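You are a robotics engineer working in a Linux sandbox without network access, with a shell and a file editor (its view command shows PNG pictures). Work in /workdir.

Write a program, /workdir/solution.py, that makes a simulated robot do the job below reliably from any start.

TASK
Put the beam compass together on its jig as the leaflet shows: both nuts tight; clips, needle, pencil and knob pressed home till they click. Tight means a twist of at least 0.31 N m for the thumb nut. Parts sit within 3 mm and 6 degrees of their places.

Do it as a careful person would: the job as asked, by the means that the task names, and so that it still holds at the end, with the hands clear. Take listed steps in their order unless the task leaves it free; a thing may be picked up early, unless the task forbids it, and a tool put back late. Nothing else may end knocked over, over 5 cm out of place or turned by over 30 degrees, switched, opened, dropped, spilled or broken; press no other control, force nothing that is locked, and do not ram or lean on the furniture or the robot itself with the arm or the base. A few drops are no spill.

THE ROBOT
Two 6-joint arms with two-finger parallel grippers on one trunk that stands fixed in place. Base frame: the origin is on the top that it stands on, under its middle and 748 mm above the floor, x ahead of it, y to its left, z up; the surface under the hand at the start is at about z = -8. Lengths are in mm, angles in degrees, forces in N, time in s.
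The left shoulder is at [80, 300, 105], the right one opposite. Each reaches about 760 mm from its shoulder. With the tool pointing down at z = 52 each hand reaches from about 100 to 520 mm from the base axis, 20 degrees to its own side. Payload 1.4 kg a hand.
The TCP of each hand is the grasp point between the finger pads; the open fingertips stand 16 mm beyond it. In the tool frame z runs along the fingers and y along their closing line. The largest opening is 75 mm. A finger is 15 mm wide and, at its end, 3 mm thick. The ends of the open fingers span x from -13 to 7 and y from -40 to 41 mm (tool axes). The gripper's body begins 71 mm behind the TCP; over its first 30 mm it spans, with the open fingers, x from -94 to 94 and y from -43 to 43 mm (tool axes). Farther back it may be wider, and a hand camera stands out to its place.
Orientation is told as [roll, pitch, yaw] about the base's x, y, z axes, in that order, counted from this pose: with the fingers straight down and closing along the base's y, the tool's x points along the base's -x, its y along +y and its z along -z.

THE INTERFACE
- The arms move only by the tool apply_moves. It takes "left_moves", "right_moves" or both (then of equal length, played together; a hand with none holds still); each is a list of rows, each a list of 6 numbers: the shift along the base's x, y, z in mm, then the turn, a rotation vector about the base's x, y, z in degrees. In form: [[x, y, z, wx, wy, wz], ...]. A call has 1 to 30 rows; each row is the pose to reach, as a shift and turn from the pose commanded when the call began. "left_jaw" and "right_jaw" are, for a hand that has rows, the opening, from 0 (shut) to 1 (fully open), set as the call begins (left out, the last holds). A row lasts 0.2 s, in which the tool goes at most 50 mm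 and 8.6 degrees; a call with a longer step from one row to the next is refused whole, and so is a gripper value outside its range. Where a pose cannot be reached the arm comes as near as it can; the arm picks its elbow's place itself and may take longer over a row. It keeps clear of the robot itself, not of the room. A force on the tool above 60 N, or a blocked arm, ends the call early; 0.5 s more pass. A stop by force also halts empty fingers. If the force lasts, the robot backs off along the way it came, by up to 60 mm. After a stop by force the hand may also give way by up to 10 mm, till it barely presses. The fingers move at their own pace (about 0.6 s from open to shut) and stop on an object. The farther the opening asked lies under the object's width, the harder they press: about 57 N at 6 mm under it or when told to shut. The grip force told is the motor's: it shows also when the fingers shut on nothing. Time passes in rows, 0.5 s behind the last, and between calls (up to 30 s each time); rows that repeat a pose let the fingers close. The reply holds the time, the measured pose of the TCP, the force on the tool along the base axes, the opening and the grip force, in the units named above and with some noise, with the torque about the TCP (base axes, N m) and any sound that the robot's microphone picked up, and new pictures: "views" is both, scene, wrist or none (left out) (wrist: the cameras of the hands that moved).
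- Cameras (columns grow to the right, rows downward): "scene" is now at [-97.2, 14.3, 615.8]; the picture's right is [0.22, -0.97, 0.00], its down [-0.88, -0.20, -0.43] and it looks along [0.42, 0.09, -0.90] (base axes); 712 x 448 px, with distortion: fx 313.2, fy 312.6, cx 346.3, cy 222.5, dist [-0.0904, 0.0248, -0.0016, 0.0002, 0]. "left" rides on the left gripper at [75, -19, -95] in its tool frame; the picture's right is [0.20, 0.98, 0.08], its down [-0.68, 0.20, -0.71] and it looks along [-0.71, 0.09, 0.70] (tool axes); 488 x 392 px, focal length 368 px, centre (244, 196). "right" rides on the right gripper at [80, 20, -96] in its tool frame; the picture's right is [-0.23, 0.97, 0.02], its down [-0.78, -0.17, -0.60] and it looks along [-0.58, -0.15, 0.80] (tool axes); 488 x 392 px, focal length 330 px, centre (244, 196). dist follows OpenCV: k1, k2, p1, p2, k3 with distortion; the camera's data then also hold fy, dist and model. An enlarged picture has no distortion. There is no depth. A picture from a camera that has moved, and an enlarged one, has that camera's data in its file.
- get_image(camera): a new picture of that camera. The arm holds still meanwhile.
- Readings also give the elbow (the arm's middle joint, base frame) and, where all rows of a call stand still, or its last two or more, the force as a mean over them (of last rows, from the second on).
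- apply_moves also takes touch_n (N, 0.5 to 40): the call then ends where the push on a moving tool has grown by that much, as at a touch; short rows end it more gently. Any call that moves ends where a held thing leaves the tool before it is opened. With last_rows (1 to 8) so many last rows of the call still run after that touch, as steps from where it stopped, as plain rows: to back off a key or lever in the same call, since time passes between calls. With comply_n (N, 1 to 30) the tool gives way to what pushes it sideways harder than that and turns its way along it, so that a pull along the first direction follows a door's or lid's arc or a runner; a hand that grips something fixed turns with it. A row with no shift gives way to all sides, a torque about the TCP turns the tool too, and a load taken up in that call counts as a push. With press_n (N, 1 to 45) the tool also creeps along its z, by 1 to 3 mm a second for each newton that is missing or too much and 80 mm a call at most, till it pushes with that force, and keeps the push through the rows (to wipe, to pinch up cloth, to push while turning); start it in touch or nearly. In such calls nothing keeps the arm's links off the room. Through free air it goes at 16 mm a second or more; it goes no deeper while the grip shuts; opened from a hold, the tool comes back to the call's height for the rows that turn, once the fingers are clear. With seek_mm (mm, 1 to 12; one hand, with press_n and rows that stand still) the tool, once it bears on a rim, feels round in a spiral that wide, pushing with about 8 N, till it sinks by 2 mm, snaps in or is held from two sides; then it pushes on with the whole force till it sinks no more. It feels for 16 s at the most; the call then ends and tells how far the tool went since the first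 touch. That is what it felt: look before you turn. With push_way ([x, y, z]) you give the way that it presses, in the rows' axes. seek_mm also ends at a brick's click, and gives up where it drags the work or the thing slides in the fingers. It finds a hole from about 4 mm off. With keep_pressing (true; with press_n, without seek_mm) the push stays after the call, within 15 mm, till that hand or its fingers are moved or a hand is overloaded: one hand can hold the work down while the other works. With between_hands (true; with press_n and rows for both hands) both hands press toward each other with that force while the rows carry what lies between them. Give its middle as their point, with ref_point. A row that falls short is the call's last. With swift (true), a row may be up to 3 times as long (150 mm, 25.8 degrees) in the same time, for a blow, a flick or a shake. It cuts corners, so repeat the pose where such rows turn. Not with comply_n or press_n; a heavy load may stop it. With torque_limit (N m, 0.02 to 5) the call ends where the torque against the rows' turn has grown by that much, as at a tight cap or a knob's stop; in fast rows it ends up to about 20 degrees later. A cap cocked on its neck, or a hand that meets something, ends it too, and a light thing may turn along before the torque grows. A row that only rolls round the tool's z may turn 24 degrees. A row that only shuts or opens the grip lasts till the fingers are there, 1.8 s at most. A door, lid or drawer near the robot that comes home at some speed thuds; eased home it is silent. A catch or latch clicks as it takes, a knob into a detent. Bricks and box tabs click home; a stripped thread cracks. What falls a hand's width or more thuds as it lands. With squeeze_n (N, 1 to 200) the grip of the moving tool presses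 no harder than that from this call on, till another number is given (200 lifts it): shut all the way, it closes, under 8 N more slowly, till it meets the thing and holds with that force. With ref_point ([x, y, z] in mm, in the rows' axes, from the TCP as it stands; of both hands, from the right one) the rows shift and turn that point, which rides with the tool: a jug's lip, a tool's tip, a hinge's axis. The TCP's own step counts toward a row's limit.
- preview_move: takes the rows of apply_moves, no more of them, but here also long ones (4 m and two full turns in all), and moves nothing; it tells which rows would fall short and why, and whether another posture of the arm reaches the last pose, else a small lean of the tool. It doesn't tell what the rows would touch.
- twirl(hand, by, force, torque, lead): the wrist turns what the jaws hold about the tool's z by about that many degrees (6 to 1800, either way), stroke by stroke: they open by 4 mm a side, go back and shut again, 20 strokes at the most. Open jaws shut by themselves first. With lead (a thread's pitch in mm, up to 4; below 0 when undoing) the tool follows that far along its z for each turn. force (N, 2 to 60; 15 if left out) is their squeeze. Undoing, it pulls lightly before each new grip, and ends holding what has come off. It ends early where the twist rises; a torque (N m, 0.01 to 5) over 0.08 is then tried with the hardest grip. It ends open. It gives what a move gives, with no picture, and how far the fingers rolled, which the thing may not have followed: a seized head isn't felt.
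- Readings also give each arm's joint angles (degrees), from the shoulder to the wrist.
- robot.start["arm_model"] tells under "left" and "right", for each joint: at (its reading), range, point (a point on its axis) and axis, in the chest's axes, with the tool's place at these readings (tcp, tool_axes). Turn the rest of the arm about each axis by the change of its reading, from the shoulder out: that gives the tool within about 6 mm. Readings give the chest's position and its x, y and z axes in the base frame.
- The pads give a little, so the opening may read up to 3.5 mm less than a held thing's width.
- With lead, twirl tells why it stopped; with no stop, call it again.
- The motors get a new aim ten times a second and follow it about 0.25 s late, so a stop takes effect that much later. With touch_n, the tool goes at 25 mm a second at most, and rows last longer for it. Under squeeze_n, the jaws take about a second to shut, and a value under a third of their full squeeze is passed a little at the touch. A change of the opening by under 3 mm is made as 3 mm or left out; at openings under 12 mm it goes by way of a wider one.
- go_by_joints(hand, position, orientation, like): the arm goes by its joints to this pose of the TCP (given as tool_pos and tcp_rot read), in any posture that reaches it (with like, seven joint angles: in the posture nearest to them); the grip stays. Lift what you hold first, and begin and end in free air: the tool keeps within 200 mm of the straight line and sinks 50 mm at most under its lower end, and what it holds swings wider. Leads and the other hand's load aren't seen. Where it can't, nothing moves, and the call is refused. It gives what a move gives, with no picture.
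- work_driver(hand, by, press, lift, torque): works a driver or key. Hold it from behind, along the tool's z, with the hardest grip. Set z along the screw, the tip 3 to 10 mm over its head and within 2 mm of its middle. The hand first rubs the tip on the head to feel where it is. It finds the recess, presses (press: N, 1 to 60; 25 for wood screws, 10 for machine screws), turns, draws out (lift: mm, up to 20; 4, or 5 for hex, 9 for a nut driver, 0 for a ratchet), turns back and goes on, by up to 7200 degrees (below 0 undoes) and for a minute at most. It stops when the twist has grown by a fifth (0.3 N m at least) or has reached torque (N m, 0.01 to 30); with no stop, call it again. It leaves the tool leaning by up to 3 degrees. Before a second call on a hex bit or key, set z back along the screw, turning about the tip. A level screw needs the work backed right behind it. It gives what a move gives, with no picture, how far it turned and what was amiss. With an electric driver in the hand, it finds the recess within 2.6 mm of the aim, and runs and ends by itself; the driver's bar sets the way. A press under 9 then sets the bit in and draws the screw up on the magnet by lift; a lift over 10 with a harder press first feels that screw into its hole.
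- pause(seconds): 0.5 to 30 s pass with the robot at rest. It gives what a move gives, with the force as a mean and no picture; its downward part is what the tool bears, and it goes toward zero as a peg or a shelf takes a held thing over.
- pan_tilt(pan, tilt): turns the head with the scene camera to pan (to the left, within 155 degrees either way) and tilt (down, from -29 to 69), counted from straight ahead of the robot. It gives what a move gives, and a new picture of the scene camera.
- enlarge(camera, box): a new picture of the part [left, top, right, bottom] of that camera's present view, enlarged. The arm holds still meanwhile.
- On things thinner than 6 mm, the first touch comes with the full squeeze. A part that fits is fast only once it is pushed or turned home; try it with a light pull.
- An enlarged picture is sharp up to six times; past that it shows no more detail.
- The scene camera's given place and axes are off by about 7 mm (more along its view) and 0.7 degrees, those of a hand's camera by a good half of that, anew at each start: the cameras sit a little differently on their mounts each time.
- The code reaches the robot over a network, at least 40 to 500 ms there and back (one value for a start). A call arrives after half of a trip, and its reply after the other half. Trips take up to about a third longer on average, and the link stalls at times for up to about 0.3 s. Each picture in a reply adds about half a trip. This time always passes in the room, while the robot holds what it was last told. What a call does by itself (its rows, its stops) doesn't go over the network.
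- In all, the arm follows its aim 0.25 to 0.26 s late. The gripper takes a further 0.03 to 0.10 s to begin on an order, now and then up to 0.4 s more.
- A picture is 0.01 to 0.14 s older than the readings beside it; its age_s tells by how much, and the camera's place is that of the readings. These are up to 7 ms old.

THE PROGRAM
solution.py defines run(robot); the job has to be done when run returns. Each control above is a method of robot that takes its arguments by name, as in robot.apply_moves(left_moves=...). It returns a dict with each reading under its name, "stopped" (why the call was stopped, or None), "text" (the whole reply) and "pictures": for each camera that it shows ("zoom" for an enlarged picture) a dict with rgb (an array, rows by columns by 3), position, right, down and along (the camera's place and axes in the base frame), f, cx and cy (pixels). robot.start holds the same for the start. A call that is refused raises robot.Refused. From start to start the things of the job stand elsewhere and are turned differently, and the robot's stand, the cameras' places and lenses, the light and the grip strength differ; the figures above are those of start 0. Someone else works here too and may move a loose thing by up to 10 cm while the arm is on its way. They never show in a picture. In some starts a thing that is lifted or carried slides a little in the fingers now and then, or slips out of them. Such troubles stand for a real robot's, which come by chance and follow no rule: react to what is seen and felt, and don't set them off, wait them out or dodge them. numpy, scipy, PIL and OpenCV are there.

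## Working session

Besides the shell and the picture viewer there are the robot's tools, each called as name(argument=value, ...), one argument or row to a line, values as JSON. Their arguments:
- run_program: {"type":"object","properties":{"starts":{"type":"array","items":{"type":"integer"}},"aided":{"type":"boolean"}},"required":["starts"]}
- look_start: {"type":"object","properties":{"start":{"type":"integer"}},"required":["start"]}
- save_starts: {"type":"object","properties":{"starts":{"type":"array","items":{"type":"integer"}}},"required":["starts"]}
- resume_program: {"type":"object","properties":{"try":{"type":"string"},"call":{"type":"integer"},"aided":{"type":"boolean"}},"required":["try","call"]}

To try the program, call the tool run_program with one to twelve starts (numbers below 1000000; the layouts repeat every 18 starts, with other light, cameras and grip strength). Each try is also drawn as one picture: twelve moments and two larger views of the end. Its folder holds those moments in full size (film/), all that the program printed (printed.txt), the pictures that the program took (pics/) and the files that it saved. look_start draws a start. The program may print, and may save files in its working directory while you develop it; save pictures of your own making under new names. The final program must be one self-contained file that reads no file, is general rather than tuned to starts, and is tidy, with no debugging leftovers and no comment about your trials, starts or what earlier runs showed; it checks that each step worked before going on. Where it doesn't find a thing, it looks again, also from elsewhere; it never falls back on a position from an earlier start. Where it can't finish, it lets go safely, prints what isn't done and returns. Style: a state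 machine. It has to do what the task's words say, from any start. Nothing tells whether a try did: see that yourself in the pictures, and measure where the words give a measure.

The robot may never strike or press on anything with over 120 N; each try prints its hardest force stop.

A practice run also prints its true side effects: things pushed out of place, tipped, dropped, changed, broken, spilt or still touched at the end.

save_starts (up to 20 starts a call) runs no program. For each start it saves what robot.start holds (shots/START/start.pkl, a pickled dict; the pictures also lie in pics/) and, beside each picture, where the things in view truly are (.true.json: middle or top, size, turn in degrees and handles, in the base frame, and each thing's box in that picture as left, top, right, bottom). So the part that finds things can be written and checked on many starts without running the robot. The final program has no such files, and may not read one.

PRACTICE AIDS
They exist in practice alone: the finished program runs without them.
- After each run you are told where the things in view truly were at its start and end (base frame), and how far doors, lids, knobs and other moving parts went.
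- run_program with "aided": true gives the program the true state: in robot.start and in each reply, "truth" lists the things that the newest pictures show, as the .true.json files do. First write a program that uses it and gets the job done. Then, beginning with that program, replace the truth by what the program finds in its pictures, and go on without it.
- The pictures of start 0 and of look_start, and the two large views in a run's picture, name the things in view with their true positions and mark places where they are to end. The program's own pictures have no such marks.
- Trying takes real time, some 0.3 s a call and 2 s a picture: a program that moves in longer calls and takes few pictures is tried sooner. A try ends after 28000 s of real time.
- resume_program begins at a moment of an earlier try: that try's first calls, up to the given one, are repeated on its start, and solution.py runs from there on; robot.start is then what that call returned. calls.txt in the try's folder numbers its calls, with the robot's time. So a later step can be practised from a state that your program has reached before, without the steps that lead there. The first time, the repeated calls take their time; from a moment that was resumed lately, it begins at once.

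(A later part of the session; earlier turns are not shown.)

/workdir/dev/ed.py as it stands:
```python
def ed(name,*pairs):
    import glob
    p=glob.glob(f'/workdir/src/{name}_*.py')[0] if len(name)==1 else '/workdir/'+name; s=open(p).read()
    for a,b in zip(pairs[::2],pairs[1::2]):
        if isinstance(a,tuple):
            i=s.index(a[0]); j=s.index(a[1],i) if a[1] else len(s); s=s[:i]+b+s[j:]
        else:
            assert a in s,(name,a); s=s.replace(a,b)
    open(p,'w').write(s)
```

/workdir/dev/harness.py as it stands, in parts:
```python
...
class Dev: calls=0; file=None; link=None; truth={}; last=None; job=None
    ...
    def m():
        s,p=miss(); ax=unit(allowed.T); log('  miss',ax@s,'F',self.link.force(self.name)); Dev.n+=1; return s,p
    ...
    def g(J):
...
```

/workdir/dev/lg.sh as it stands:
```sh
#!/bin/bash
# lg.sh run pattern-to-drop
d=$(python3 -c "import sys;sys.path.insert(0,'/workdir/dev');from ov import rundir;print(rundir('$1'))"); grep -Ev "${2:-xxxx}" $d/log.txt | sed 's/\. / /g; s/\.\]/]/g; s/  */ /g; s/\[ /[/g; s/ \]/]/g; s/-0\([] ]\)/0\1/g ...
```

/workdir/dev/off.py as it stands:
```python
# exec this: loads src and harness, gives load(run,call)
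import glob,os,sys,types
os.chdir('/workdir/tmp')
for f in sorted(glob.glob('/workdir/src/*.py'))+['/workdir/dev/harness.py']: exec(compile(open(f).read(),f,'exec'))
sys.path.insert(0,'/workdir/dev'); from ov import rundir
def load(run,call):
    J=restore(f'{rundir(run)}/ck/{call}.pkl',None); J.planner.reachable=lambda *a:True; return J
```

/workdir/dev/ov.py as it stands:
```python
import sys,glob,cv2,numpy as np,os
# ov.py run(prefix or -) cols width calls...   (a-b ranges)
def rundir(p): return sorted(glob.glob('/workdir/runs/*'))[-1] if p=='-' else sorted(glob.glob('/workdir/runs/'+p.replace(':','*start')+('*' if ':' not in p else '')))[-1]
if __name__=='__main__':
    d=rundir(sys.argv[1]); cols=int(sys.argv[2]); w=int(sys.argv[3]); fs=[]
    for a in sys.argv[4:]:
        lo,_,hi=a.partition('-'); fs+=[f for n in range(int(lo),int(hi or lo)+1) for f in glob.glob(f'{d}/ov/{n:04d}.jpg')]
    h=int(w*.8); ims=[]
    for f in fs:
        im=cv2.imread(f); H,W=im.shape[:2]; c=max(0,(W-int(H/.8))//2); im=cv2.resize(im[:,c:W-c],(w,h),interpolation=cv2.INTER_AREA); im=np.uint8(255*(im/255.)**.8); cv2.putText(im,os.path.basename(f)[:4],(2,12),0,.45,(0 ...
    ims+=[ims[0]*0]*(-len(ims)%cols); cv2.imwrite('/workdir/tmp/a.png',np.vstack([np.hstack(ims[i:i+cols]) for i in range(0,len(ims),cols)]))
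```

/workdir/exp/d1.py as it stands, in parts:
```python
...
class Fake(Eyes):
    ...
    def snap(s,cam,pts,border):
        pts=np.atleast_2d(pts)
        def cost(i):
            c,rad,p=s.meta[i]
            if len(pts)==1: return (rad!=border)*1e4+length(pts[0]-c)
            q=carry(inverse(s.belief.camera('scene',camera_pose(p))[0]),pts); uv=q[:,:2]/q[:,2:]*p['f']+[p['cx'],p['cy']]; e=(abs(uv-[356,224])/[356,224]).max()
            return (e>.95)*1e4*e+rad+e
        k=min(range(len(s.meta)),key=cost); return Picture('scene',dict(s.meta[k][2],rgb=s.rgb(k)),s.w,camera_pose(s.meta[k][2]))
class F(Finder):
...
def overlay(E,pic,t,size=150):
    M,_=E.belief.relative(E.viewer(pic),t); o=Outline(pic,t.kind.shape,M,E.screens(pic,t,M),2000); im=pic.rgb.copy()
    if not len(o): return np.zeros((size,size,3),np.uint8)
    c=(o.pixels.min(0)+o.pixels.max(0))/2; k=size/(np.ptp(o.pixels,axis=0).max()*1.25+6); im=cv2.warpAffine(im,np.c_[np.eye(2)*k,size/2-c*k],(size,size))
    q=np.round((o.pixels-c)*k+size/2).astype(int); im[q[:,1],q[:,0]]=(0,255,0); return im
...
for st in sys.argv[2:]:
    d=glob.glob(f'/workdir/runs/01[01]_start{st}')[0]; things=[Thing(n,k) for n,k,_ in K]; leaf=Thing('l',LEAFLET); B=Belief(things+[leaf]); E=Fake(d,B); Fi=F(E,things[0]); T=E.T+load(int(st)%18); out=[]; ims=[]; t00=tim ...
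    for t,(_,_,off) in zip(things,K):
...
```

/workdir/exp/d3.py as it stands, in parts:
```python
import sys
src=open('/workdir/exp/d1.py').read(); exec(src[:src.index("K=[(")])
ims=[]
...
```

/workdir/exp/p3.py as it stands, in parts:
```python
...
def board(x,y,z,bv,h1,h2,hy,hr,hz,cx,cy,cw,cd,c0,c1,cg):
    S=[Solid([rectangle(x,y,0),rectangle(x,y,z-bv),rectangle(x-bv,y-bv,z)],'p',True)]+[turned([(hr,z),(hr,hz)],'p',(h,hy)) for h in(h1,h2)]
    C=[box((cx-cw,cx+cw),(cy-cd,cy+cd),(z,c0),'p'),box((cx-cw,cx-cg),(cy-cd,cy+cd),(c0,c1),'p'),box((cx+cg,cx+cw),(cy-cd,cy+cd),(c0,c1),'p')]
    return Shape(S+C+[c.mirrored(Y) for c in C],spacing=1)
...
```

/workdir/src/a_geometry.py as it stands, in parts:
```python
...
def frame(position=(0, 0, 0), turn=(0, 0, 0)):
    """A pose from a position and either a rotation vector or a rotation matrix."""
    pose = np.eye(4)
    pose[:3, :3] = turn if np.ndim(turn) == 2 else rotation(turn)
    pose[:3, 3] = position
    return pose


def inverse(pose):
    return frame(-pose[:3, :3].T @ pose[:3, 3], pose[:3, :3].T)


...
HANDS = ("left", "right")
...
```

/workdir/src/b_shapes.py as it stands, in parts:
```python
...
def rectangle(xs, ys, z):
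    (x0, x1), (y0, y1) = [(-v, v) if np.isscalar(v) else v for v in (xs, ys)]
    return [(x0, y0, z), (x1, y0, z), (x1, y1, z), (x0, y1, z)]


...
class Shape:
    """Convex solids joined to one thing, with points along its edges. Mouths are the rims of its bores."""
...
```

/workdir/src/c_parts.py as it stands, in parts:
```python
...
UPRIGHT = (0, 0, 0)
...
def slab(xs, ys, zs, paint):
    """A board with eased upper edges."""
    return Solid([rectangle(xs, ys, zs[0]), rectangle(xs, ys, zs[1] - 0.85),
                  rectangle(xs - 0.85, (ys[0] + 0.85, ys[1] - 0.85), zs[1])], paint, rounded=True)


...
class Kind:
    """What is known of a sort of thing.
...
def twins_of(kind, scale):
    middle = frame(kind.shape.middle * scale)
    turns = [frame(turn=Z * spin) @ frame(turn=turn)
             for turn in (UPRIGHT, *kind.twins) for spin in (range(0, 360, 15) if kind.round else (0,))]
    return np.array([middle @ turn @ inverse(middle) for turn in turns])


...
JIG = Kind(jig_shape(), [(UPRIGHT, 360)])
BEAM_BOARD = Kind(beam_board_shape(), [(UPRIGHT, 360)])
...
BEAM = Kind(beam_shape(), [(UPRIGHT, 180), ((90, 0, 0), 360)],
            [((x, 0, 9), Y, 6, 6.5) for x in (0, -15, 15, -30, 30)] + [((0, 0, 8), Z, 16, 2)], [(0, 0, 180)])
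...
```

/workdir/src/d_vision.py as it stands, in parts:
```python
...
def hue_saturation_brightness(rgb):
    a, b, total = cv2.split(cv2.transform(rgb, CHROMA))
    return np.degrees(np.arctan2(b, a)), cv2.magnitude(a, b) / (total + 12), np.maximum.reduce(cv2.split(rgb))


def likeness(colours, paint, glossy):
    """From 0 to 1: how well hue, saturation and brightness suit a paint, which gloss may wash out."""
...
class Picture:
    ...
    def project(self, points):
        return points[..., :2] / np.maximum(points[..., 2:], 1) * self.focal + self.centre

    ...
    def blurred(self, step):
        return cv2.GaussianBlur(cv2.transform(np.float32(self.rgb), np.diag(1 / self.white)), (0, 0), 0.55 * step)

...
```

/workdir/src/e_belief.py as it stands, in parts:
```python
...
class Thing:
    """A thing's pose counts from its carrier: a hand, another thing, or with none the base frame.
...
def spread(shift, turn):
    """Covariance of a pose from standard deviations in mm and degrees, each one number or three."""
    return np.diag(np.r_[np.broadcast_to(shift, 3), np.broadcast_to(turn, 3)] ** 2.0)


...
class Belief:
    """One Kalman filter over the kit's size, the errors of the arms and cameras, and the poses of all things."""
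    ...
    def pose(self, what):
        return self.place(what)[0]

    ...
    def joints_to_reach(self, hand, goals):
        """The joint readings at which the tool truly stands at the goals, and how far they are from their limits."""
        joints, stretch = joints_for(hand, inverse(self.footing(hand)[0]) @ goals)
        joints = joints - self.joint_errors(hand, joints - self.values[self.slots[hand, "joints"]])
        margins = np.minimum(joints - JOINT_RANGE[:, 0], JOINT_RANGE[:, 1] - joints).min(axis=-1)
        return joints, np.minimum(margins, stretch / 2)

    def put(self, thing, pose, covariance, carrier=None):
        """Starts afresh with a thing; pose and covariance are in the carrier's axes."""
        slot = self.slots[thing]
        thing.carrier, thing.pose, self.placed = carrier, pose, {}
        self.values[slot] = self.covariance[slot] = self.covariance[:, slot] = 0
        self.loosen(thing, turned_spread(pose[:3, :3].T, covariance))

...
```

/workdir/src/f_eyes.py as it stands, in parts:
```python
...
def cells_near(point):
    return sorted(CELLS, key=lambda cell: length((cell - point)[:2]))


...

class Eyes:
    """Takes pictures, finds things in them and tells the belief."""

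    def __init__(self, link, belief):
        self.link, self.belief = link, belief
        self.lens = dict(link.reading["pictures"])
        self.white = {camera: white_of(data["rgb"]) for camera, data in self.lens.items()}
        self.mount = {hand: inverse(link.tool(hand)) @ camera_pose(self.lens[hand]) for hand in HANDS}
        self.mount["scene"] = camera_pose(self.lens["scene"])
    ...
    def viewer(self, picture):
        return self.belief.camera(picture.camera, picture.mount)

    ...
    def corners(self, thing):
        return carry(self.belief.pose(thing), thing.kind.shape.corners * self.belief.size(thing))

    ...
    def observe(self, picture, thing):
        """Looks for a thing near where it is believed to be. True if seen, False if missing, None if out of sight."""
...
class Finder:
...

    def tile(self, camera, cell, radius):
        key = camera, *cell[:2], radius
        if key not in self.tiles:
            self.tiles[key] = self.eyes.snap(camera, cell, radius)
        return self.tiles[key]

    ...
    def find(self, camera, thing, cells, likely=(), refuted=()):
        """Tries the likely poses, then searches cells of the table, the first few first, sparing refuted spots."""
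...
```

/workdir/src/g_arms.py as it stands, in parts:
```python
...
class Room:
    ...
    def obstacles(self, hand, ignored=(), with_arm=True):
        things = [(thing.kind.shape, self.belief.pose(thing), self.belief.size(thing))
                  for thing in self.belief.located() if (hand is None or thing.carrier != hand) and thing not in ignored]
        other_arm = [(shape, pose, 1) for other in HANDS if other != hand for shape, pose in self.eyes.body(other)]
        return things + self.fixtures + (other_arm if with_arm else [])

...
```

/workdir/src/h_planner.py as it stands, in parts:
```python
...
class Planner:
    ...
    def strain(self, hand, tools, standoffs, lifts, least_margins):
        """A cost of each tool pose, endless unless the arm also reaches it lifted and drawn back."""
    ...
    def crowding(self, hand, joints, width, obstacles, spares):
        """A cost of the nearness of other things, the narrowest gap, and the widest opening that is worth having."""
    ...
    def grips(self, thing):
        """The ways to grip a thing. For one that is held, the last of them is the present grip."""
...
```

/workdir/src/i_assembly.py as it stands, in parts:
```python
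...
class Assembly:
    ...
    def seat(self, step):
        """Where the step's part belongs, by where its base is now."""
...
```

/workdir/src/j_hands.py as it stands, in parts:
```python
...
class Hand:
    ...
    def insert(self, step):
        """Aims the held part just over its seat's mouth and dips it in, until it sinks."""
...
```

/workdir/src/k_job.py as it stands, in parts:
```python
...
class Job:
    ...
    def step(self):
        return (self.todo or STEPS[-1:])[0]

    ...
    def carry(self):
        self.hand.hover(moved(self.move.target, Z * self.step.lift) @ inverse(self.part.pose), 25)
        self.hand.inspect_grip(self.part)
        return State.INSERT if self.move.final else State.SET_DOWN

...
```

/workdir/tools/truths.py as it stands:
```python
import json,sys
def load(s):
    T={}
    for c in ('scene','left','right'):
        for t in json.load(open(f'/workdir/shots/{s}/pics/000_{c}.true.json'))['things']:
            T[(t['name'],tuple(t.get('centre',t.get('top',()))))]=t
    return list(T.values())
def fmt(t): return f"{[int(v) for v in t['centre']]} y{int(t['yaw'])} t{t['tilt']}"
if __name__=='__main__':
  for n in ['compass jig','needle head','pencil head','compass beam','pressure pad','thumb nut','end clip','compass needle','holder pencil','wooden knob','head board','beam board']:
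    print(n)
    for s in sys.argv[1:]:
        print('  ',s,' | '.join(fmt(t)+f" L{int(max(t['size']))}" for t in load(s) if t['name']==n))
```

```bash
cd /workdir; D='see|nudge|photo|miss|CHECKP|push|exam|dip| wind'; dev/lg.sh 029:0 "$D" 130 | tail -32 | head -20; echo; dev/lg.sh 029:9 "$D" 130 | tail -50 | head -22; echo;  dev/lg.sh 029:12 "$D" 120 | head -150
```

```text
381 447s preview left hand would fall short: row 8 (row 8: the arm would meet the robot's body; short by 13.0 mm and 0.0 degrees; 
388 454s PLAN nut 1 left final cost 7.1 open 54 lean 2/0 cpu 0.8
390 454s PLAN nut 1 left final cost 3.2 open 54 lean 2/0 cpu 0.2
404 473s PLAN nut 1 left final cost 1.1 open 0 lean 2/0 cpu 0.0
415 486s aim 3 0.5
417 489s INSERT nut 1 [0.1 -0.1 7.6 -0.9 1.3 0]
497 682s CALL apply_moves {'swift': False, 'squeeze_n': 20, 'torque_limit': 0.2} stopped in row 6 (left hand): the torque grew by 
508 692s VERIFY nut 1 [0.1 0 -0.1 -0.5 -1 0]
510 692s TROUBLE approach no hand can bring the nut 2 to its place
517 703s TROUBLE approach no hand can bring the nut 2 to its place
521 705s TROUBLE approach no hand can bring the nut 2 to its place
525 707s TROUBLE approach no hand can bring the nut 2 to its place
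529 709s TROUBLE approach no hand can bring the nut 2 to its place
533 712s TROUBLE approach no hand can bring the nut 2 to its place
537 714s TROUBLE approach no hand can bring the nut 2 to its place
541 716s TROUBLE approach no hand can bring the nut 2 to its place
541 716s Traceback (most recent call last):
 File "solution.py", line 2441, in g
 File "solution.py", line 2241, in approach
 File "solution.py", line 2180, in choose_move

486 514s VERIFY pad 2 [-0.4 -0.3 0.6 0.7 1.1 0.6]
494 521s PLAN nut 1 left final cost 2.3 open 50 lean 1/0 cpu 0.8
496 521s PLAN nut 1 left final cost 2.8 open 50 lean 1/0 cpu 0.2
516 543s aim 6 7.0
516 543s TROUBLE take the left hand does not get into place
529 558s PLAN nut 1 left final cost 2.7 open 50 lean 1/0 cpu 0.7
531 558s PLAN nut 1 left final cost 1.5 open 50 lean 1/0 cpu 0.2
553 581s aim 6 7.0
553 581s TROUBLE take the left hand does not get into place
566 597s PLAN nut 1 left final cost 3.0 open 50 lean 2/0 cpu 0.8
568 597s PLAN nut 1 left final cost 3.4 open 50 lean 2/0 cpu 0.2
592 624s aim 6 7.2
592 624s TROUBLE take the left hand does not get into place
605 641s PLAN nut 1 left final cost 3.8 open 50 lean 1/0 cpu 0.7
607 641s PLAN nut 1 left final cost 3.0 open 50 lean 1/0 cpu 0.1
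629 662s aim 6 7.5
629 662s TROUBLE take the left hand does not get into place
642 680s PLAN nut 1 left final cost 4.9 open 50 lean 0/0 cpu 0.6
644 680s PLAN nut 1 left final cost 3.2 open 50 lean 0/0 cpu 0.1
666 702s aim 6 7.3
666 702s TROUBLE take the left hand does not get into place
679 721s PLAN nut 1 left final cost 6.5 open 50 lean 1/0 cpu 0.6

59 28s SURVEY 0.942 jig[254 56 35] leaflet[567 75 121] beam board[330 -180 17] needle head[310 301 20] pencil head[270 4
101 167s PLAN needle head left final cost 0.6 open 36 lean 8/7 cpu 1.1
103 167s PLAN needle head left final cost 0.6 open 36 lean 1/0 cpu 0.0
115 184s PLAN needle head left final cost 0.3 open 0 lean 0/1 cpu 0.0
124 198s aim 2 0.7
126 201s INSERT needle head [0 0 1.4 -1.1 1.5 0.1]
130 208s PLACE needle head [-0.7 0.5 0.4 -0.2 -0.1 0.2]
132 208s VERIFY needle head [-0.4 0.4 0.6 0.7 0.1 -0.1]
140 216s PLAN pencil head left final cost 0.4 open 37 lean 8/8 cpu 1.1
142 216s PLAN pencil head left final cost 0.4 open 37 lean 8/8 cpu 0.0
154 233s PLAN pencil head left final cost 0.2 open 0 lean 8/7 cpu 0.0
163 246s aim 2 0.9
165 249s INSERT pencil head [-0.2 0 2.6 -1.8 0.5 0.3]
169 256s PLACE pencil head [-0.1 0.5 0.4 -0.2 0 0.3]
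171 256s VERIFY pencil head [-0.2 0.4 0.5 0.7 -0.3 0.3]
179 265s PLAN beam left final cost 1.5 open 26 lean 8/8 cpu 0.5
181 265s PLAN beam left final cost 3.2 open 26 lean 1/0 cpu 0.5
193 282s PLAN beam left final cost 2.3 open 0 lean 1/5 cpu 0.0
204 298s aim 3 1.0
206 300s INSERT beam [0.6 0 24.1 -2.5 1.3 0.2]
212 311s PLACE beam [0.5 0.2 1.1 0.1 0 0]
214 311s VERIFY beam [0.6 0.2 0.5 0.6 -0.1 -0.1]
222 320s PLAN pad 1 left final cost 5.5 open 50 lean 6/8 cpu 0.7
224 320s PLAN pad 1 left final cost 5.5 open 50 lean 6/8 cpu 0.1
236 337s PLAN pad 1 left final cost 5.6 open 0 lean 6/8 cpu 0.0
247 351s aim 3 0.9
249 355s INSERT pad 1 [-0.2 0.8 12.7 -2.3 1.7 -0.2]
253 362s PLACE pad 1 [0.4 1.3 0.6 0.3 0 -0.2]
255 362s VERIFY pad 1 [0.7 0.4 0.5 1.3 0.1 0.1]
263 370s PLAN pad 2 left final cost 4.3 open 50 lean 9/7 cpu 0.6
265 370s PLAN pad 2 left final cost 4.3 open 50 lean 9/7 cpu 0.1
277 387s PLAN pad 2 left final cost 2.5 open 0 lean 9/8 cpu 0.0
290 404s aim 4 0.5
299 415s aim 2 0.7
308 425s aim 2 0.7
310 428s INSERT pad 2 [-0.1 0.8 14.2 -0.8 1.4 0.8]
314 436s PLACE pad 2 [0.6 1.4 1.8 0.6 -0.1 0.1]
316 436s VERIFY pad 2 [0.9 -0.6 0.9 -0.3 0.2 -0.1]
323 445s PLAN nut 1 left final cost 2.5 open 50 lean 1/0 cpu 0.7
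325 445s PLAN nut 1 left final cost 3.8 open 50 lean 1/0 cpu 0.2
336 462s PLAN nut 1 left final cost 0.3 open 0 lean 1/1 cpu 0.0
353 482s aim 6 0.6
355 485s INSERT nut 1 [0 0.1 5.9 -1.7 1.4 0]
427 680s CALL apply_moves {'swift': False, 'squeeze_n': 20, 'torque_limit': 0.2} stopped in row 10 (left hand): the torq
440 694s VERIFY nut 1 [0.3 0.1 -0.8 -0.3 0.8 0]
448 706s PLAN nut 2 left final cost 8.9 open 50 lean 1/0 cpu 0.5
450 706s PLAN nut 2 left final cost 8.9 open 50 lean 1/0 cpu 0.1
463 724s PLAN nut 2 left final cost 6.4 open 0 lean 1/0 cpu 0.0
475 745s aim 3 0.7
484 755s aim 2 0.4
488 761s INSERT nut 2 [0.3 -0.2 7.2 -0.1 1 0]
572 967s CALL apply_moves {'swift': False, 'squeeze_n': 20, 'torque_limit': 0.2} stopped in row 14 (left hand): the torq
584 980s VERIFY nut 2 [0 -0.4 -0.3 -0.9 -0.3 0]
593 995s PLAN clip 1 left stop cost 29.1 open 35 lean 1/0 cpu 4.3
595 995s PLAN clip 1 left stop cost 24.8 open 35 lean 1/0 cpu 2.8
611 1019s PLAN clip 1 left stop cost 22.4 open 0 lean 0/1 cpu 0.9
631 1049s PLAN clip 1 left final cost 14.8 open 35 lean 30/60 cpu 1.4
635 1049s PLAN clip 1 left final cost 16.8 open 35 lean 30/60 cpu 0.8
654 1082s aim 6 1.7
659 1086s PLAN clip 1 left final cost 12.3 open 0 lean 30/60 cpu 0.1
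671 1105s aim 3 0.8
673 1108s INSERT clip 1 [0.2 -0.3 3.1 -2.6 -0.3 -0.3]
677 1116s PLACE clip 1 [-0.2 0.3 3.8 0 -0.1 0.1]
679 1116s VERIFY clip 1 [0.2 -0.2 1.5 0.3 0.7 -1.9]
695 1145s PLAN clip 1 right final cost 0.9 open 26 lean 23/22 cpu 0.5
718 1181s CALL apply_moves {'swift': False} heard: snap
724 1192s PLAN clip 1 left final cost 2.0 open 35 lean 29/29 cpu 0.5
726 1192s VERIFY clip 1 [-0.7 -0.1 0.4 0.5 1.5 -1.1]
735 1210s PLAN clip 2 right stop cost 29.8 open 35 lean 24/23 cpu 3.2
737 1210s PLAN clip 2 right stop cost 27.4 open 35 lean 24/22 cpu 2.3
749 1228s PLAN clip 2 right stop cost 22.4 open 0 lean 24/23 cpu 0.6
771 1260s PLAN clip 2 right final cost 17.7 open 35 lean 45/45 cpu 1.9
773 1260s PLAN clip 2 right stop cost 23.4 open 35 lean 3/0 cpu 2.5
785 1280s PLAN clip 2 right stop cost 21.3 open 0 lean 2/1 cpu 0.5
806 1303s PLAN clip 2 right final cost 15.0 open 35 lean 45/45 cpu 1.4
808 1303s PLAN clip 2 right stop cost 23.3 open 35 lean 2/0 cpu 3.4
830 1332s aim 6 1.2
834 1336s PLAN clip 2 right stop cost 21.8 open 0 lean 2/1 cpu 0.5
853 1357s PLAN clip 2 right final cost 14.7 open 35 lean 45/45 cpu 1.2
855 1357s PLAN clip 2 right stop cost 23.6 open 35 lean 0/0 cpu 2.6
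871 1381s PLAN clip 2 right stop cost 21.3 open 0 lean 0/3 cpu 0.5
892 1404s PLAN clip 2 right final cost 15.2 open 35 lean 45/45 cpu 1.3
894 1404s PLAN clip 2 right stop cost 23.4 open 35 lean 3/0 cpu 2.9
906 1425s PLAN clip 2 right stop cost 22.6 open 0 lean 2/1 cpu 0.5
925 1446s PLAN clip 2 right final cost 14.4 open 35 lean 45/45 cpu 1.2
927 1446s PLAN clip 2 right stop cost 23.2 open 35 lean 3/0 cpu 3.1
941 1468s PLAN clip 2 right stop cost 21.6 open 0 lean 2/1 cpu 0.5
960 1489s PLAN clip 2 right final cost 13.7 open 35 lean 45/45 cpu 1.2
962 1489s PLAN clip 2 right stop cost 23.4 open 35 lean 4/0 cpu 2.7
974 1509s PLAN clip 2 right stop cost 21.7 open 0 lean 2/1 cpu 0.5
993 1530s PLAN clip 2 right final cost 13.5 open 35 lean 45/45 cpu 1.2
995 1530s PLAN clip 2 right stop cost 23.6 open 35 lean 1/0 cpu 2.8
1009 1552s PLAN clip 2 right stop cost 21.7 open 0 lean 1/2 cpu 0.5
1028 1574s PLAN clip 2 right final cost 12.2 open 35 lean 45/45 cpu 1.2
1030 1574s PLAN clip 2 right stop cost 23.6 open 35 lean 45/45 cpu 2.9
1045 1609s TROUBLE take the clip 2 is not where it should be
1065 1643s PLAN clip 2 right stop cost 24.1 open 35 lean 1/0 cpu 3.4
1067 1643s PLAN clip 2 right stop cost 24.5 open 35 lean 1/0 cpu 1.7
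1079 1660s PLAN clip 2 right stop cost 22.4 open 0 lean 2/3 cpu 0.5
1098 1682s PLAN clip 2 right final cost 14.9 open 35 lean 45/45 cpu 1.3
1100 1682s PLAN clip 2 right stop cost 23.3 open 35 lean 3/0 cpu 2.9
1112 1702s PLAN clip 2 right stop cost 21.7 open 0 lean 2/2 cpu 0.5
1131 1723s PLAN clip 2 right final cost 15.3 open 35 lean 45/45 cpu 1.4
1133 1723s PLAN clip 2 right stop cost 23.4 open 35 lean 3/0 cpu 3.0
1145 1744s PLAN clip 2 right stop cost 21.6 open 0 lean 2/2 cpu 0.5
1164 1765s PLAN clip 2 right final cost 17.8 open 35 lean 45/45 cpu 1.7
1166 1765s PLAN clip 2 right stop cost 23.9 open 35 lean 0/0 cpu 2.6
1180 1787s PLAN clip 2 right stop cost 21.4 open 0 lean 1/3 cpu 0.5
1199 1808s PLAN clip 2 right final cost 15.5 open 35 lean 45/45 cpu 1.3
1201 1808s PLAN clip 2 right stop cost 23.3 open 35 lean 3/0 cpu 2.9
1219 1833s aim 6 1.2
1223 1837s PLAN clip 2 right stop cost 21.0 open 0 lean 2/1 cpu 0.5
1244 1860s PLAN clip 2 right final cost 14.0 open 35 lean 45/45 cpu 1.3
1246 1860s PLAN clip 2 right stop cost 23.4 open 35 lean 4/0 cpu 3.1
1258 1881s PLAN clip 2 right stop cost 22.0 open 0 lean 2/1 cpu 0.6
1277 1902s PLAN clip 2 right final cost 17.8 open 35 lean 46/45 cpu 1.8
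1279 1902s PLAN clip 2 right stop cost 23.6 open 35 lean 3/0 cpu 2.6
1295 1926s PLAN clip 2 right stop cost 21.0 open 0 lean 2/0 cpu 0.6
1314 1948s PLAN clip 2 right final cost 13.5 open 35 lean 45/45 cpu 1.2
1316 1948s PLAN clip 2 right stop cost 24.2 open 35 lean 1/0 cpu 1.7
1328 1966s PLAN clip 2 right stop cost 21.2 open 0 lean 1/2 cpu 0.5
1347 1988s PLAN clip 2 right final cost 15.8 open 35 lean 53/37 cpu 1.5
1349 1988s PLAN clip 2 right stop cost 23.5 open 35 lean 4/0 cpu 2.9
1365 2012s PLAN clip 2 right stop cost 22.5 open 0 lean 2/2 cpu 0.6
1386 2035s PLAN clip 2 right final cost 14.1 open 35 lean 45/45 cpu 1.4
1388 2035s PLAN clip 2 right stop cost 23.5 open 35 lean 0/0 cpu 2.7
1404 2058s PLAN clip 2 right stop cost 21.2 open 0 lean 1/2 cpu 0.6
1423 2079s PLAN clip 2 right final cost 13.8 open 35 lean 45/45 cpu 1.3
1425 2079s PLAN clip 2 right stop cost 23.4 open 35 lean 4/0 cpu 3.2
1443 2106s PLAN clip 2 right stop cost 22.5 open 0 lean 2/1 cpu 0.6
1462 2127s PLAN clip 2 right final cost 14.4 open 35 lean 45/45 cpu 1.3
1464 2127s PLAN clip 2 right stop cost 23.4 open 35 lean 3/0 cpu 3.2
1484 2156s PLAN clip 2 right stop cost 21.6 open 0 lean 2/1 cpu 0.5
1503 2177s PLAN clip 2 right final cost 14.3 open 35 lean 45/45 cpu 1.4
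1505 2177s PLAN clip 2 right stop cost 23.7 open 35 lean 0/0 cpu 2.8
1517 2197s PLAN clip 2 right stop cost 22.3 open 0 lean 0/2 cpu 0.6
1536 2218s PLAN clip 2 right final cost 15.3 open 35 lean 45/45 cpu 1.5
1538 2218s PLAN clip 2 right stop cost 23.4 open 35 lean 45/45 cpu 3.2
1555 2258s TROUBLE take the clip 2 is not where it should be
1575 2292s PLAN clip 2 right stop cost 27.4 open 23 lean 46/45 cpu 4.2
1577 2292s PLAN clip 2 right stop cost 23.7 open 35 lean 1/0 cpu 2.6
1591 2324s PLAN clip 2 right stop cost 21.0 open 0 lean 1/1 cpu 0.5
1610 2345s PLAN clip 2 right final cost 13.0 open 35 lean 45/45 cpu 1.3
1612 2345s PLAN clip 2 right stop cost 23.5 open 35 lean 4/0 cpu 2.6
1628 2369s PLAN clip 2 right stop cost 21.3 open 0 lean 2/1 cpu 0.5
1647 2390s PLAN clip 2 right final cost 15.5 open 35 lean 45/45 cpu 1.5
1649 2390s PLAN clip 2 right stop cost 23.4 open 35 lean 3/0 cpu 3.2
1661 2411s PLAN clip 2 right stop cost 22.1 open 0 lean 2/1 cpu 0.6
1680 2432s PLAN clip 2 right final cost 13.3 open 35 lean 45/45 cpu 1.3
1682 2432s PLAN clip 2 right stop cost 23.3 open 35 lean 4/0 cpu 3.1
```

```bash
cd /workdir && python3 - <<'E'
import sys,glob; sys.path.insert(0,'tools')
from truths import load
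import numpy as np
for s in (0,1,2,3,5,9,12,20,21):
    T=load(s); b=[t for t in T if t['name']=='head board']; m=[t for t in T if t['name']=='compass beam']
    if b and m: k=max(m[0]['size'])/260; print(s,np.round(np.array(b[0]['size'])/k,1),b[0]['centre'][2],end=' | ')
print([ (t['size'],t['centre']) for t in load(0) if t['name'] in('laundry tray','flag','beam board')])
E
python3 dev/ov.py 029:9 4 350 495 496 514 516; cat > tmp/t.py <<'E'
exec(open('/workdir/dev/off.py').read())
import glob
def dbg(J):
    P=J.planner; t=J.part; B=J.belief; step=J.step; goal=J.assembly.seat(step)
    tools,w,so=P.grips(t); tw=twins_of(t.kind,B.scale); obs=J.room.obstacles(None,[t],with_arm=False)
    for h in HANDS:
      for nm,pl in (('pick',B.pose(t)),('goal',goal)):
        poses=((pl@tw)[:,None]@tools).reshape(-1,4,4); W=np.tile(w,len(tw)); c=P.strain(h,poses,np.tile(so,len(tw)),step.lift,3); q,m=B.joints_to_reach(h,poses)
        sel=(W>10) if t.kind is BEAM else (-poses[:,2,2]>.999)
        sel&=-poses[:,2,2]>-.15
        k=np.flatnonzero(sel)[np.argsort(-m[sel])[:2]]
        for i in k: print(h,nm,i%len(tools),'margin',m[i].round(1),'cost',c[i].round(1),q[i].round(),'z',poses[i,:3,2].round(1),'gap',round(P.crowding(h,q[i],W[i],obs,(9,))[1],1))
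for r in('029:0','029:3'):
    c=max(int(os.path.basename(p)[:-4]) for p in glob.glob(rundir(r)+'/ck/*')); J=load(r,c); print(r,J.belief.pose(J.part)[:3,3],J.assembly.seat(J.step)[:3,3]); dbg(J)
E
python3 tmp/t.py
```

```text
0 [132.4 192.4  17.1] 1.0 | 1 [137.4 223.4  16.8] 2.0 | 2 [148.1 210.6  16.1] 7.0 | 3 [154.3 212.4  18.6] 1.0 | 5 [164.3 227.8  16.6] -1.0 | 9 [150.7 216.5  18. ] 4.0 | 12 [150.9 218.3  17.1] 5.0 | 20 [148.1 210.6  16.1] 7.0 | 21 [154.3 212.4  18.6] 1.0 | [([157.0, 299.0, 68.0], [355.0, -204.0, 27.0]), ([234.0, 292.0, 59.0], [353.0, -504.0, 22.0])]
029:0 [244.38 391.45 -11.29] [325.92 -22.59  96.39]
left pick 0 margin 39.7 cost 0.1 [ 20.   0.  42. -42.   0. -29.] z [-0. -0. -1.] gap 0.0
left pick 48 margin 39.7 cost 0.1 [ 20.   0.  42. -42.   0. -29.] z [-0. -0. -1.] gap 0.0
left goal 48 margin 6.3 cost inf [ -56.   29.  -21.   -8.   -0. -111.] z [-0. -0. -1.] gap 3.3
left goal 0 margin 6.3 cost inf [ -56.   29.  -21.   -8.   -0. -111.] z [-0. -0. -1.] gap 3.3
right pick 48 margin -80.6 cost inf [ 74.  77. -76.   3.  -0. 176.] z [-0. -0. -1.] gap -34.5
right pick 0 margin -80.6 cost inf [ 74.  77. -76.   3.  -0. 176.] z [-0. -0. -1.] gap -34.5
right goal 72 margin 5.0 cost inf [  39.   23.  -12.   -7.   -0. -113.] z [-0. -0. -1.] gap 9.8
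right goal 24 margin 5.0 cost inf [  39.   23.  -12.   -7.   -0. -113.] z [-0. -0. -1.] gap 9.8
029:3 [ 327.08 -172.02   -8.18] [341.28  15.44  61.46]
left pick 362 margin 43.7 cost 6.9 [-68.  41.  -8. -63.  38.  51.] z [ 0.7 -0.2 -0.7] gap -6.6
left pick 345 margin 43.7 cost 6.9 [-68.  41.  -8. -63.  38.  51.] z [ 0.7 -0.2 -0.7] gap -6.6
left goal 351 margin 11.2 cost 19.0 [ -72.   37.   45. -167.   73.  -89.] z [ 1. -0. -0.] gap 18.7
left goal 334 margin 11.2 cost 19.0 [ -72.   37.   45. -167.   73.  -89.] z [ 1. -0. -0.] gap 18.7
right pick 366 margin 49.3 cost 0.7 [ 33.   9.  31. -51. -16. -38.] z [ 0.3 -0.1 -1. ] gap -6.6
right pick 349 margin 49.3 cost 0.7 [ 33.   9.  31. -51. -16. -38.] z [ 0.3 -0.1 -1. ] gap -6.6
right goal 317 margin 8.5 cost 21.3 [  76.   41.   37. -169.  -78.   89.] z [ 1. -0. -0.] gap 18.7
right goal 300 margin 8.5 cost 21.3 [  76.   41.   37. -169.  -78.   89.] z [ 1. -0. -0.] gap 18.7
```

View /workdir/tmp/a.png

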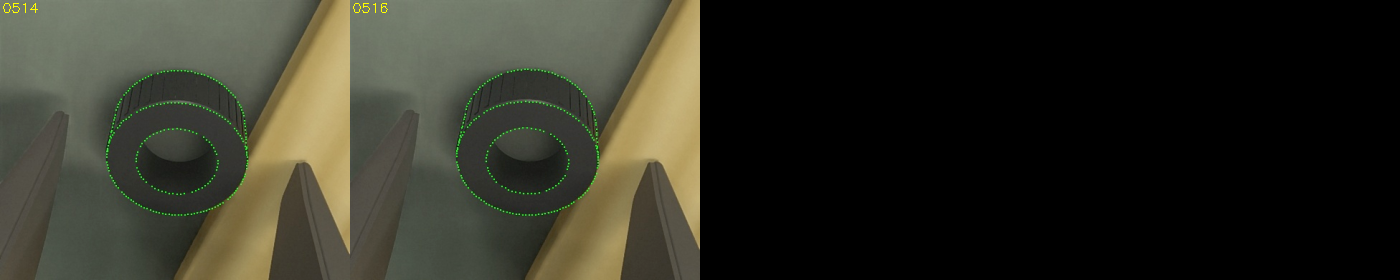

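```bash
cd /workdir && cat > exp/d4.py <<'E'
import sys
src=open('/workdir/exp/d1.py').read(); exec(src[:src.index("K=[(")])
ims=[]
for st in sys.argv[2:]:
    d=glob.glob(f'/workdir/runs/01[01]_start{st}')[0]; jig=Thing('jig',JIG); B=Belief([jig]); E=Fake(d,B); Fi=F(E,jig); Fi.log=[]; T=E.T+load(int(st)%18)
    Fi.find('scene',jig,cells_near(np.array([300,0,0]))); c=np.array([u['centre'] for u in T if u['name']=='head board'][0]); c[2]=B.pose(jig)[2,3]+8*B.scale
    pic=E.snap('scene',c+np.array(rectangle(110,110,0)),0); g=(np.mgrid[:450,:450].reshape(2,-1).T-225)/1.5*B.scale; P=c+np.c_[-g[:,0],-g[:,1],0*g[:,0]]
    uv=pic.project(carry(inverse(E.viewer(pic)[0]),P)); im=cv2.remap(pic.rgb,np.float32(uv.reshape(450,450,2)),None,1); ims.append(im)
    h,s,v=hue_saturation_brightness(np.float32(im)/E.w); m=cv2.morphologyEx(np.uint8((s>.09)&(h>20)&(h<50)),cv2.MORPH_OPEN,np.ones((15,15))); cs=cv2.findContours(m,0,2)[0]; print(st,B.scale,np.array(cv2.minAreaRect(max(cs,key=cv2.contourArea))[1])/1.5)
cv2.imwrite(sys.argv[1],np.hstack(ims[:3])[...,::-1])
E
python3 exp/d4.py tmp/a.png 110 115 124 112 116 119 122 125
```

```text
110 1.0160366776895347 [222.82 166.32]
115 0.9474108636102117 [244.74 166.28]
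124 0.9885204074018096 [246.79 159.71]
112 0.9766873445167994 [241.79 237.63]
116 1.0627018071253949 [230.27 138.38]
119 1.062674028890989 [202.42 147.61]
122 0.9402433185414737 [249.12 170.61]
125 0.9843698050192234 [218.28 198.01]
```

View /workdir/tmp/a.png

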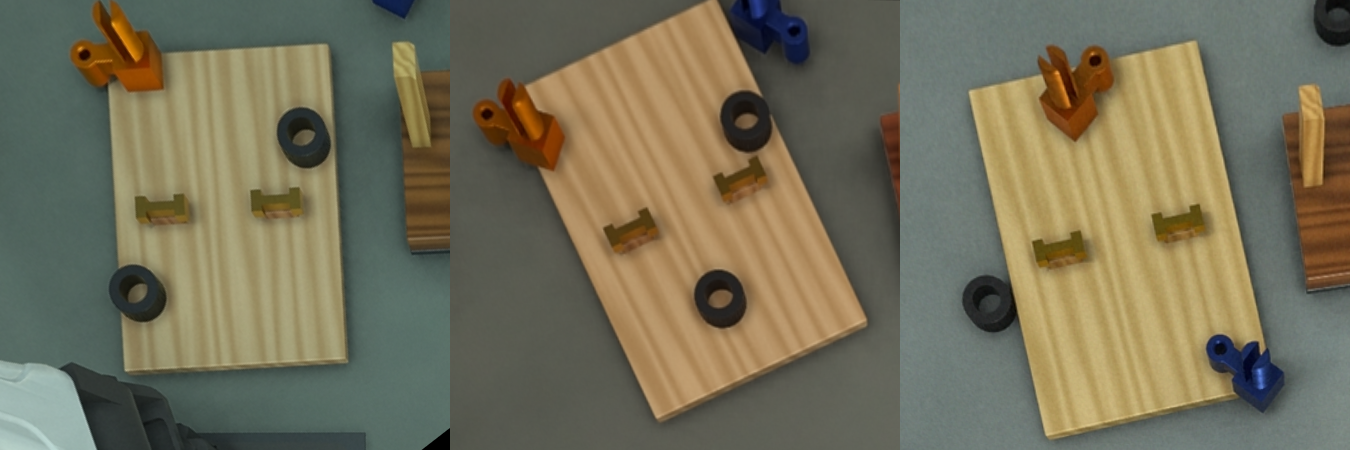

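```bash
cd /workdir && python3 - <<'E'
import sys,glob; sys.path.insert(0,'tools')
from truths import load
import numpy as np
for s in range(18):
    T=load(s); b=[t for t in T if t['name']=='beam board']; m=[t for t in T if t['name']=='compass beam']
    if b and m: k=max(m[0]['size'])/260; print(s,np.round(np.array(b[0]['size'][:2])/k),end=' ')
print()
E
cat > tmp/e.py <<'E'
exec(open('/workdir/dev/ed.py').read())
ed('f','''class Eyes:''','''def best_span(values):
    """The run of values with the greatest sum."""
    sums = np.r_[0, np.cumsum(values)]
    end = max(np.argmax(sums - np.minimum.accumulate(sums)), 1)
    return slice(np.argmin(sums[:end]), end)


class Eyes:''',
'''    def tile(self''','''    def trace_board(self, board):
        """Finds a plain board, whose size is not fixed, as the rectangle that holds the most of its colour."""
        picture = self.eyes.snap("scene", board.hint, 220)
        eye, scale, best = inverse(self.eyes.viewer(picture)[0]), self.belief.scale, 1000
        wood = np.float32(likeness(hue_saturation_brightness(picture.blurred(1)), "pine", False)) - 0.6
        cv2.fillConvexPoly(wood, cv2.convexHull(np.int32(picture.project(carry(eye, self.eyes.corners(self.jig))))), -0.3)
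        ticks = np.arange(-220, 221, 2)
        for yaw in range(90):
            pose = frame(board.hint, Z * yaw)
            grids = [np.stack(np.broadcast_arrays(ticks[:, None], ticks, z), axis=-1) for z in (0, 8)]
            flat = np.minimum(*(cv2.remap(wood, np.float32(picture.project(carry(eye @ pose, grid))), None,
                                          cv2.INTER_LINEAR, borderValue=-1) for grid in grids))
            ys = best_span(cv2.blur(flat, (1, 60)).max(axis=0))
            for _ in range(2):
                xs = best_span(flat[:, ys].sum(axis=1))
                ys = best_span(flat[xs].sum(axis=0))
            if flat[xs, ys].sum() > best:
                best, (across, along) = flat[xs, ys].sum(), np.array(flat[xs, ys].shape) / scale
                board.kind = Kind(Shape([slab(across, (-along, along), (1, 8), "pine")]), [(UPRIGHT, 180)])
                self.belief.put(board, pose @ frame((ticks[xs].mean(), ticks[ys].mean(), 0)), spread(6, (0.5, 0.5, 1)))
        if board.located:
            self.eyes.observe(picture, board)

    def tile(self''')
E
python3 tmp/e.py; cat > exp/d4.py <<'E'
import sys
src=open('/workdir/exp/d1.py').read(); exec(src[:src.index("K=[(")])
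ims=[]
for st in sys.argv[2:]:
    d=glob.glob(f'/workdir/runs/01[01]_start{st}')[0]; jig=Thing('jig',JIG); b=Thing('b',BEAM_BOARD); B=Belief([jig,b]); E=Fake(d,B); Fi=F(E,jig); Fi.log=[]; T=E.T+load(int(st)%18)
    Fi.find('scene',jig,cells_near(np.array([300,0,0]))); b.hint=carry(B.pose(jig),(-265,0,0))
    sn=E.snap; pic=sn('scene',b.hint+np.array(rectangle(150,130,0)),0); E.snap=lambda *a:pic; t=time.process_time(); Fi.trace_board(b)
    print(st,b.kind.shape.high[:2].round()*2,end=' ')
    if b.located: ims.append(overlay(E,pic,b,160))
ims+=[ims[0]*0]*(-len(ims)%6); print(time.process_time()-t)
cv2.imwrite(sys.argv[1],np.vstack([np.hstack(ims[i:i+6]) for i in range(0,len(ims),6)])[...,::-1])
E
python3 exp/d4.py tmp/a.png 108 109 110 111 112 113 114 115 116 117 118 119 120 121 122 124 125
```

```text
0 [150. 285.] 1 [150. 285.] 2 [150. 285.] 3 [150. 286.] 4 [150. 285.] 5 [150. 285.] 6 [150. 285.] 7 [150. 284.] 8 [150. 286.] 10 [150. 285.] 11 [150. 285.] 12 [150. 286.] 13 [150. 285.] 14 [150. 285.] 15 [150. 285.] 16 [150. 285.] 17 [150. 285.] 
108 [134. 166.] 109 [138. 186.] 110 [210. 148.] 111 [152. 208.] 112 [156. 232.] 113 [164. 188.] 114 [152. 160.] 115 [238. 158.] 116 [208. 138.] 117 [150. 216.] 118 [222. 168.] 119 [198. 142.] 120 [142. 178.] 121 [152. 202.] 122 [244. 168.] 124 [236. 158.] 125 [208. 150.] 0.2509481170000001
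```

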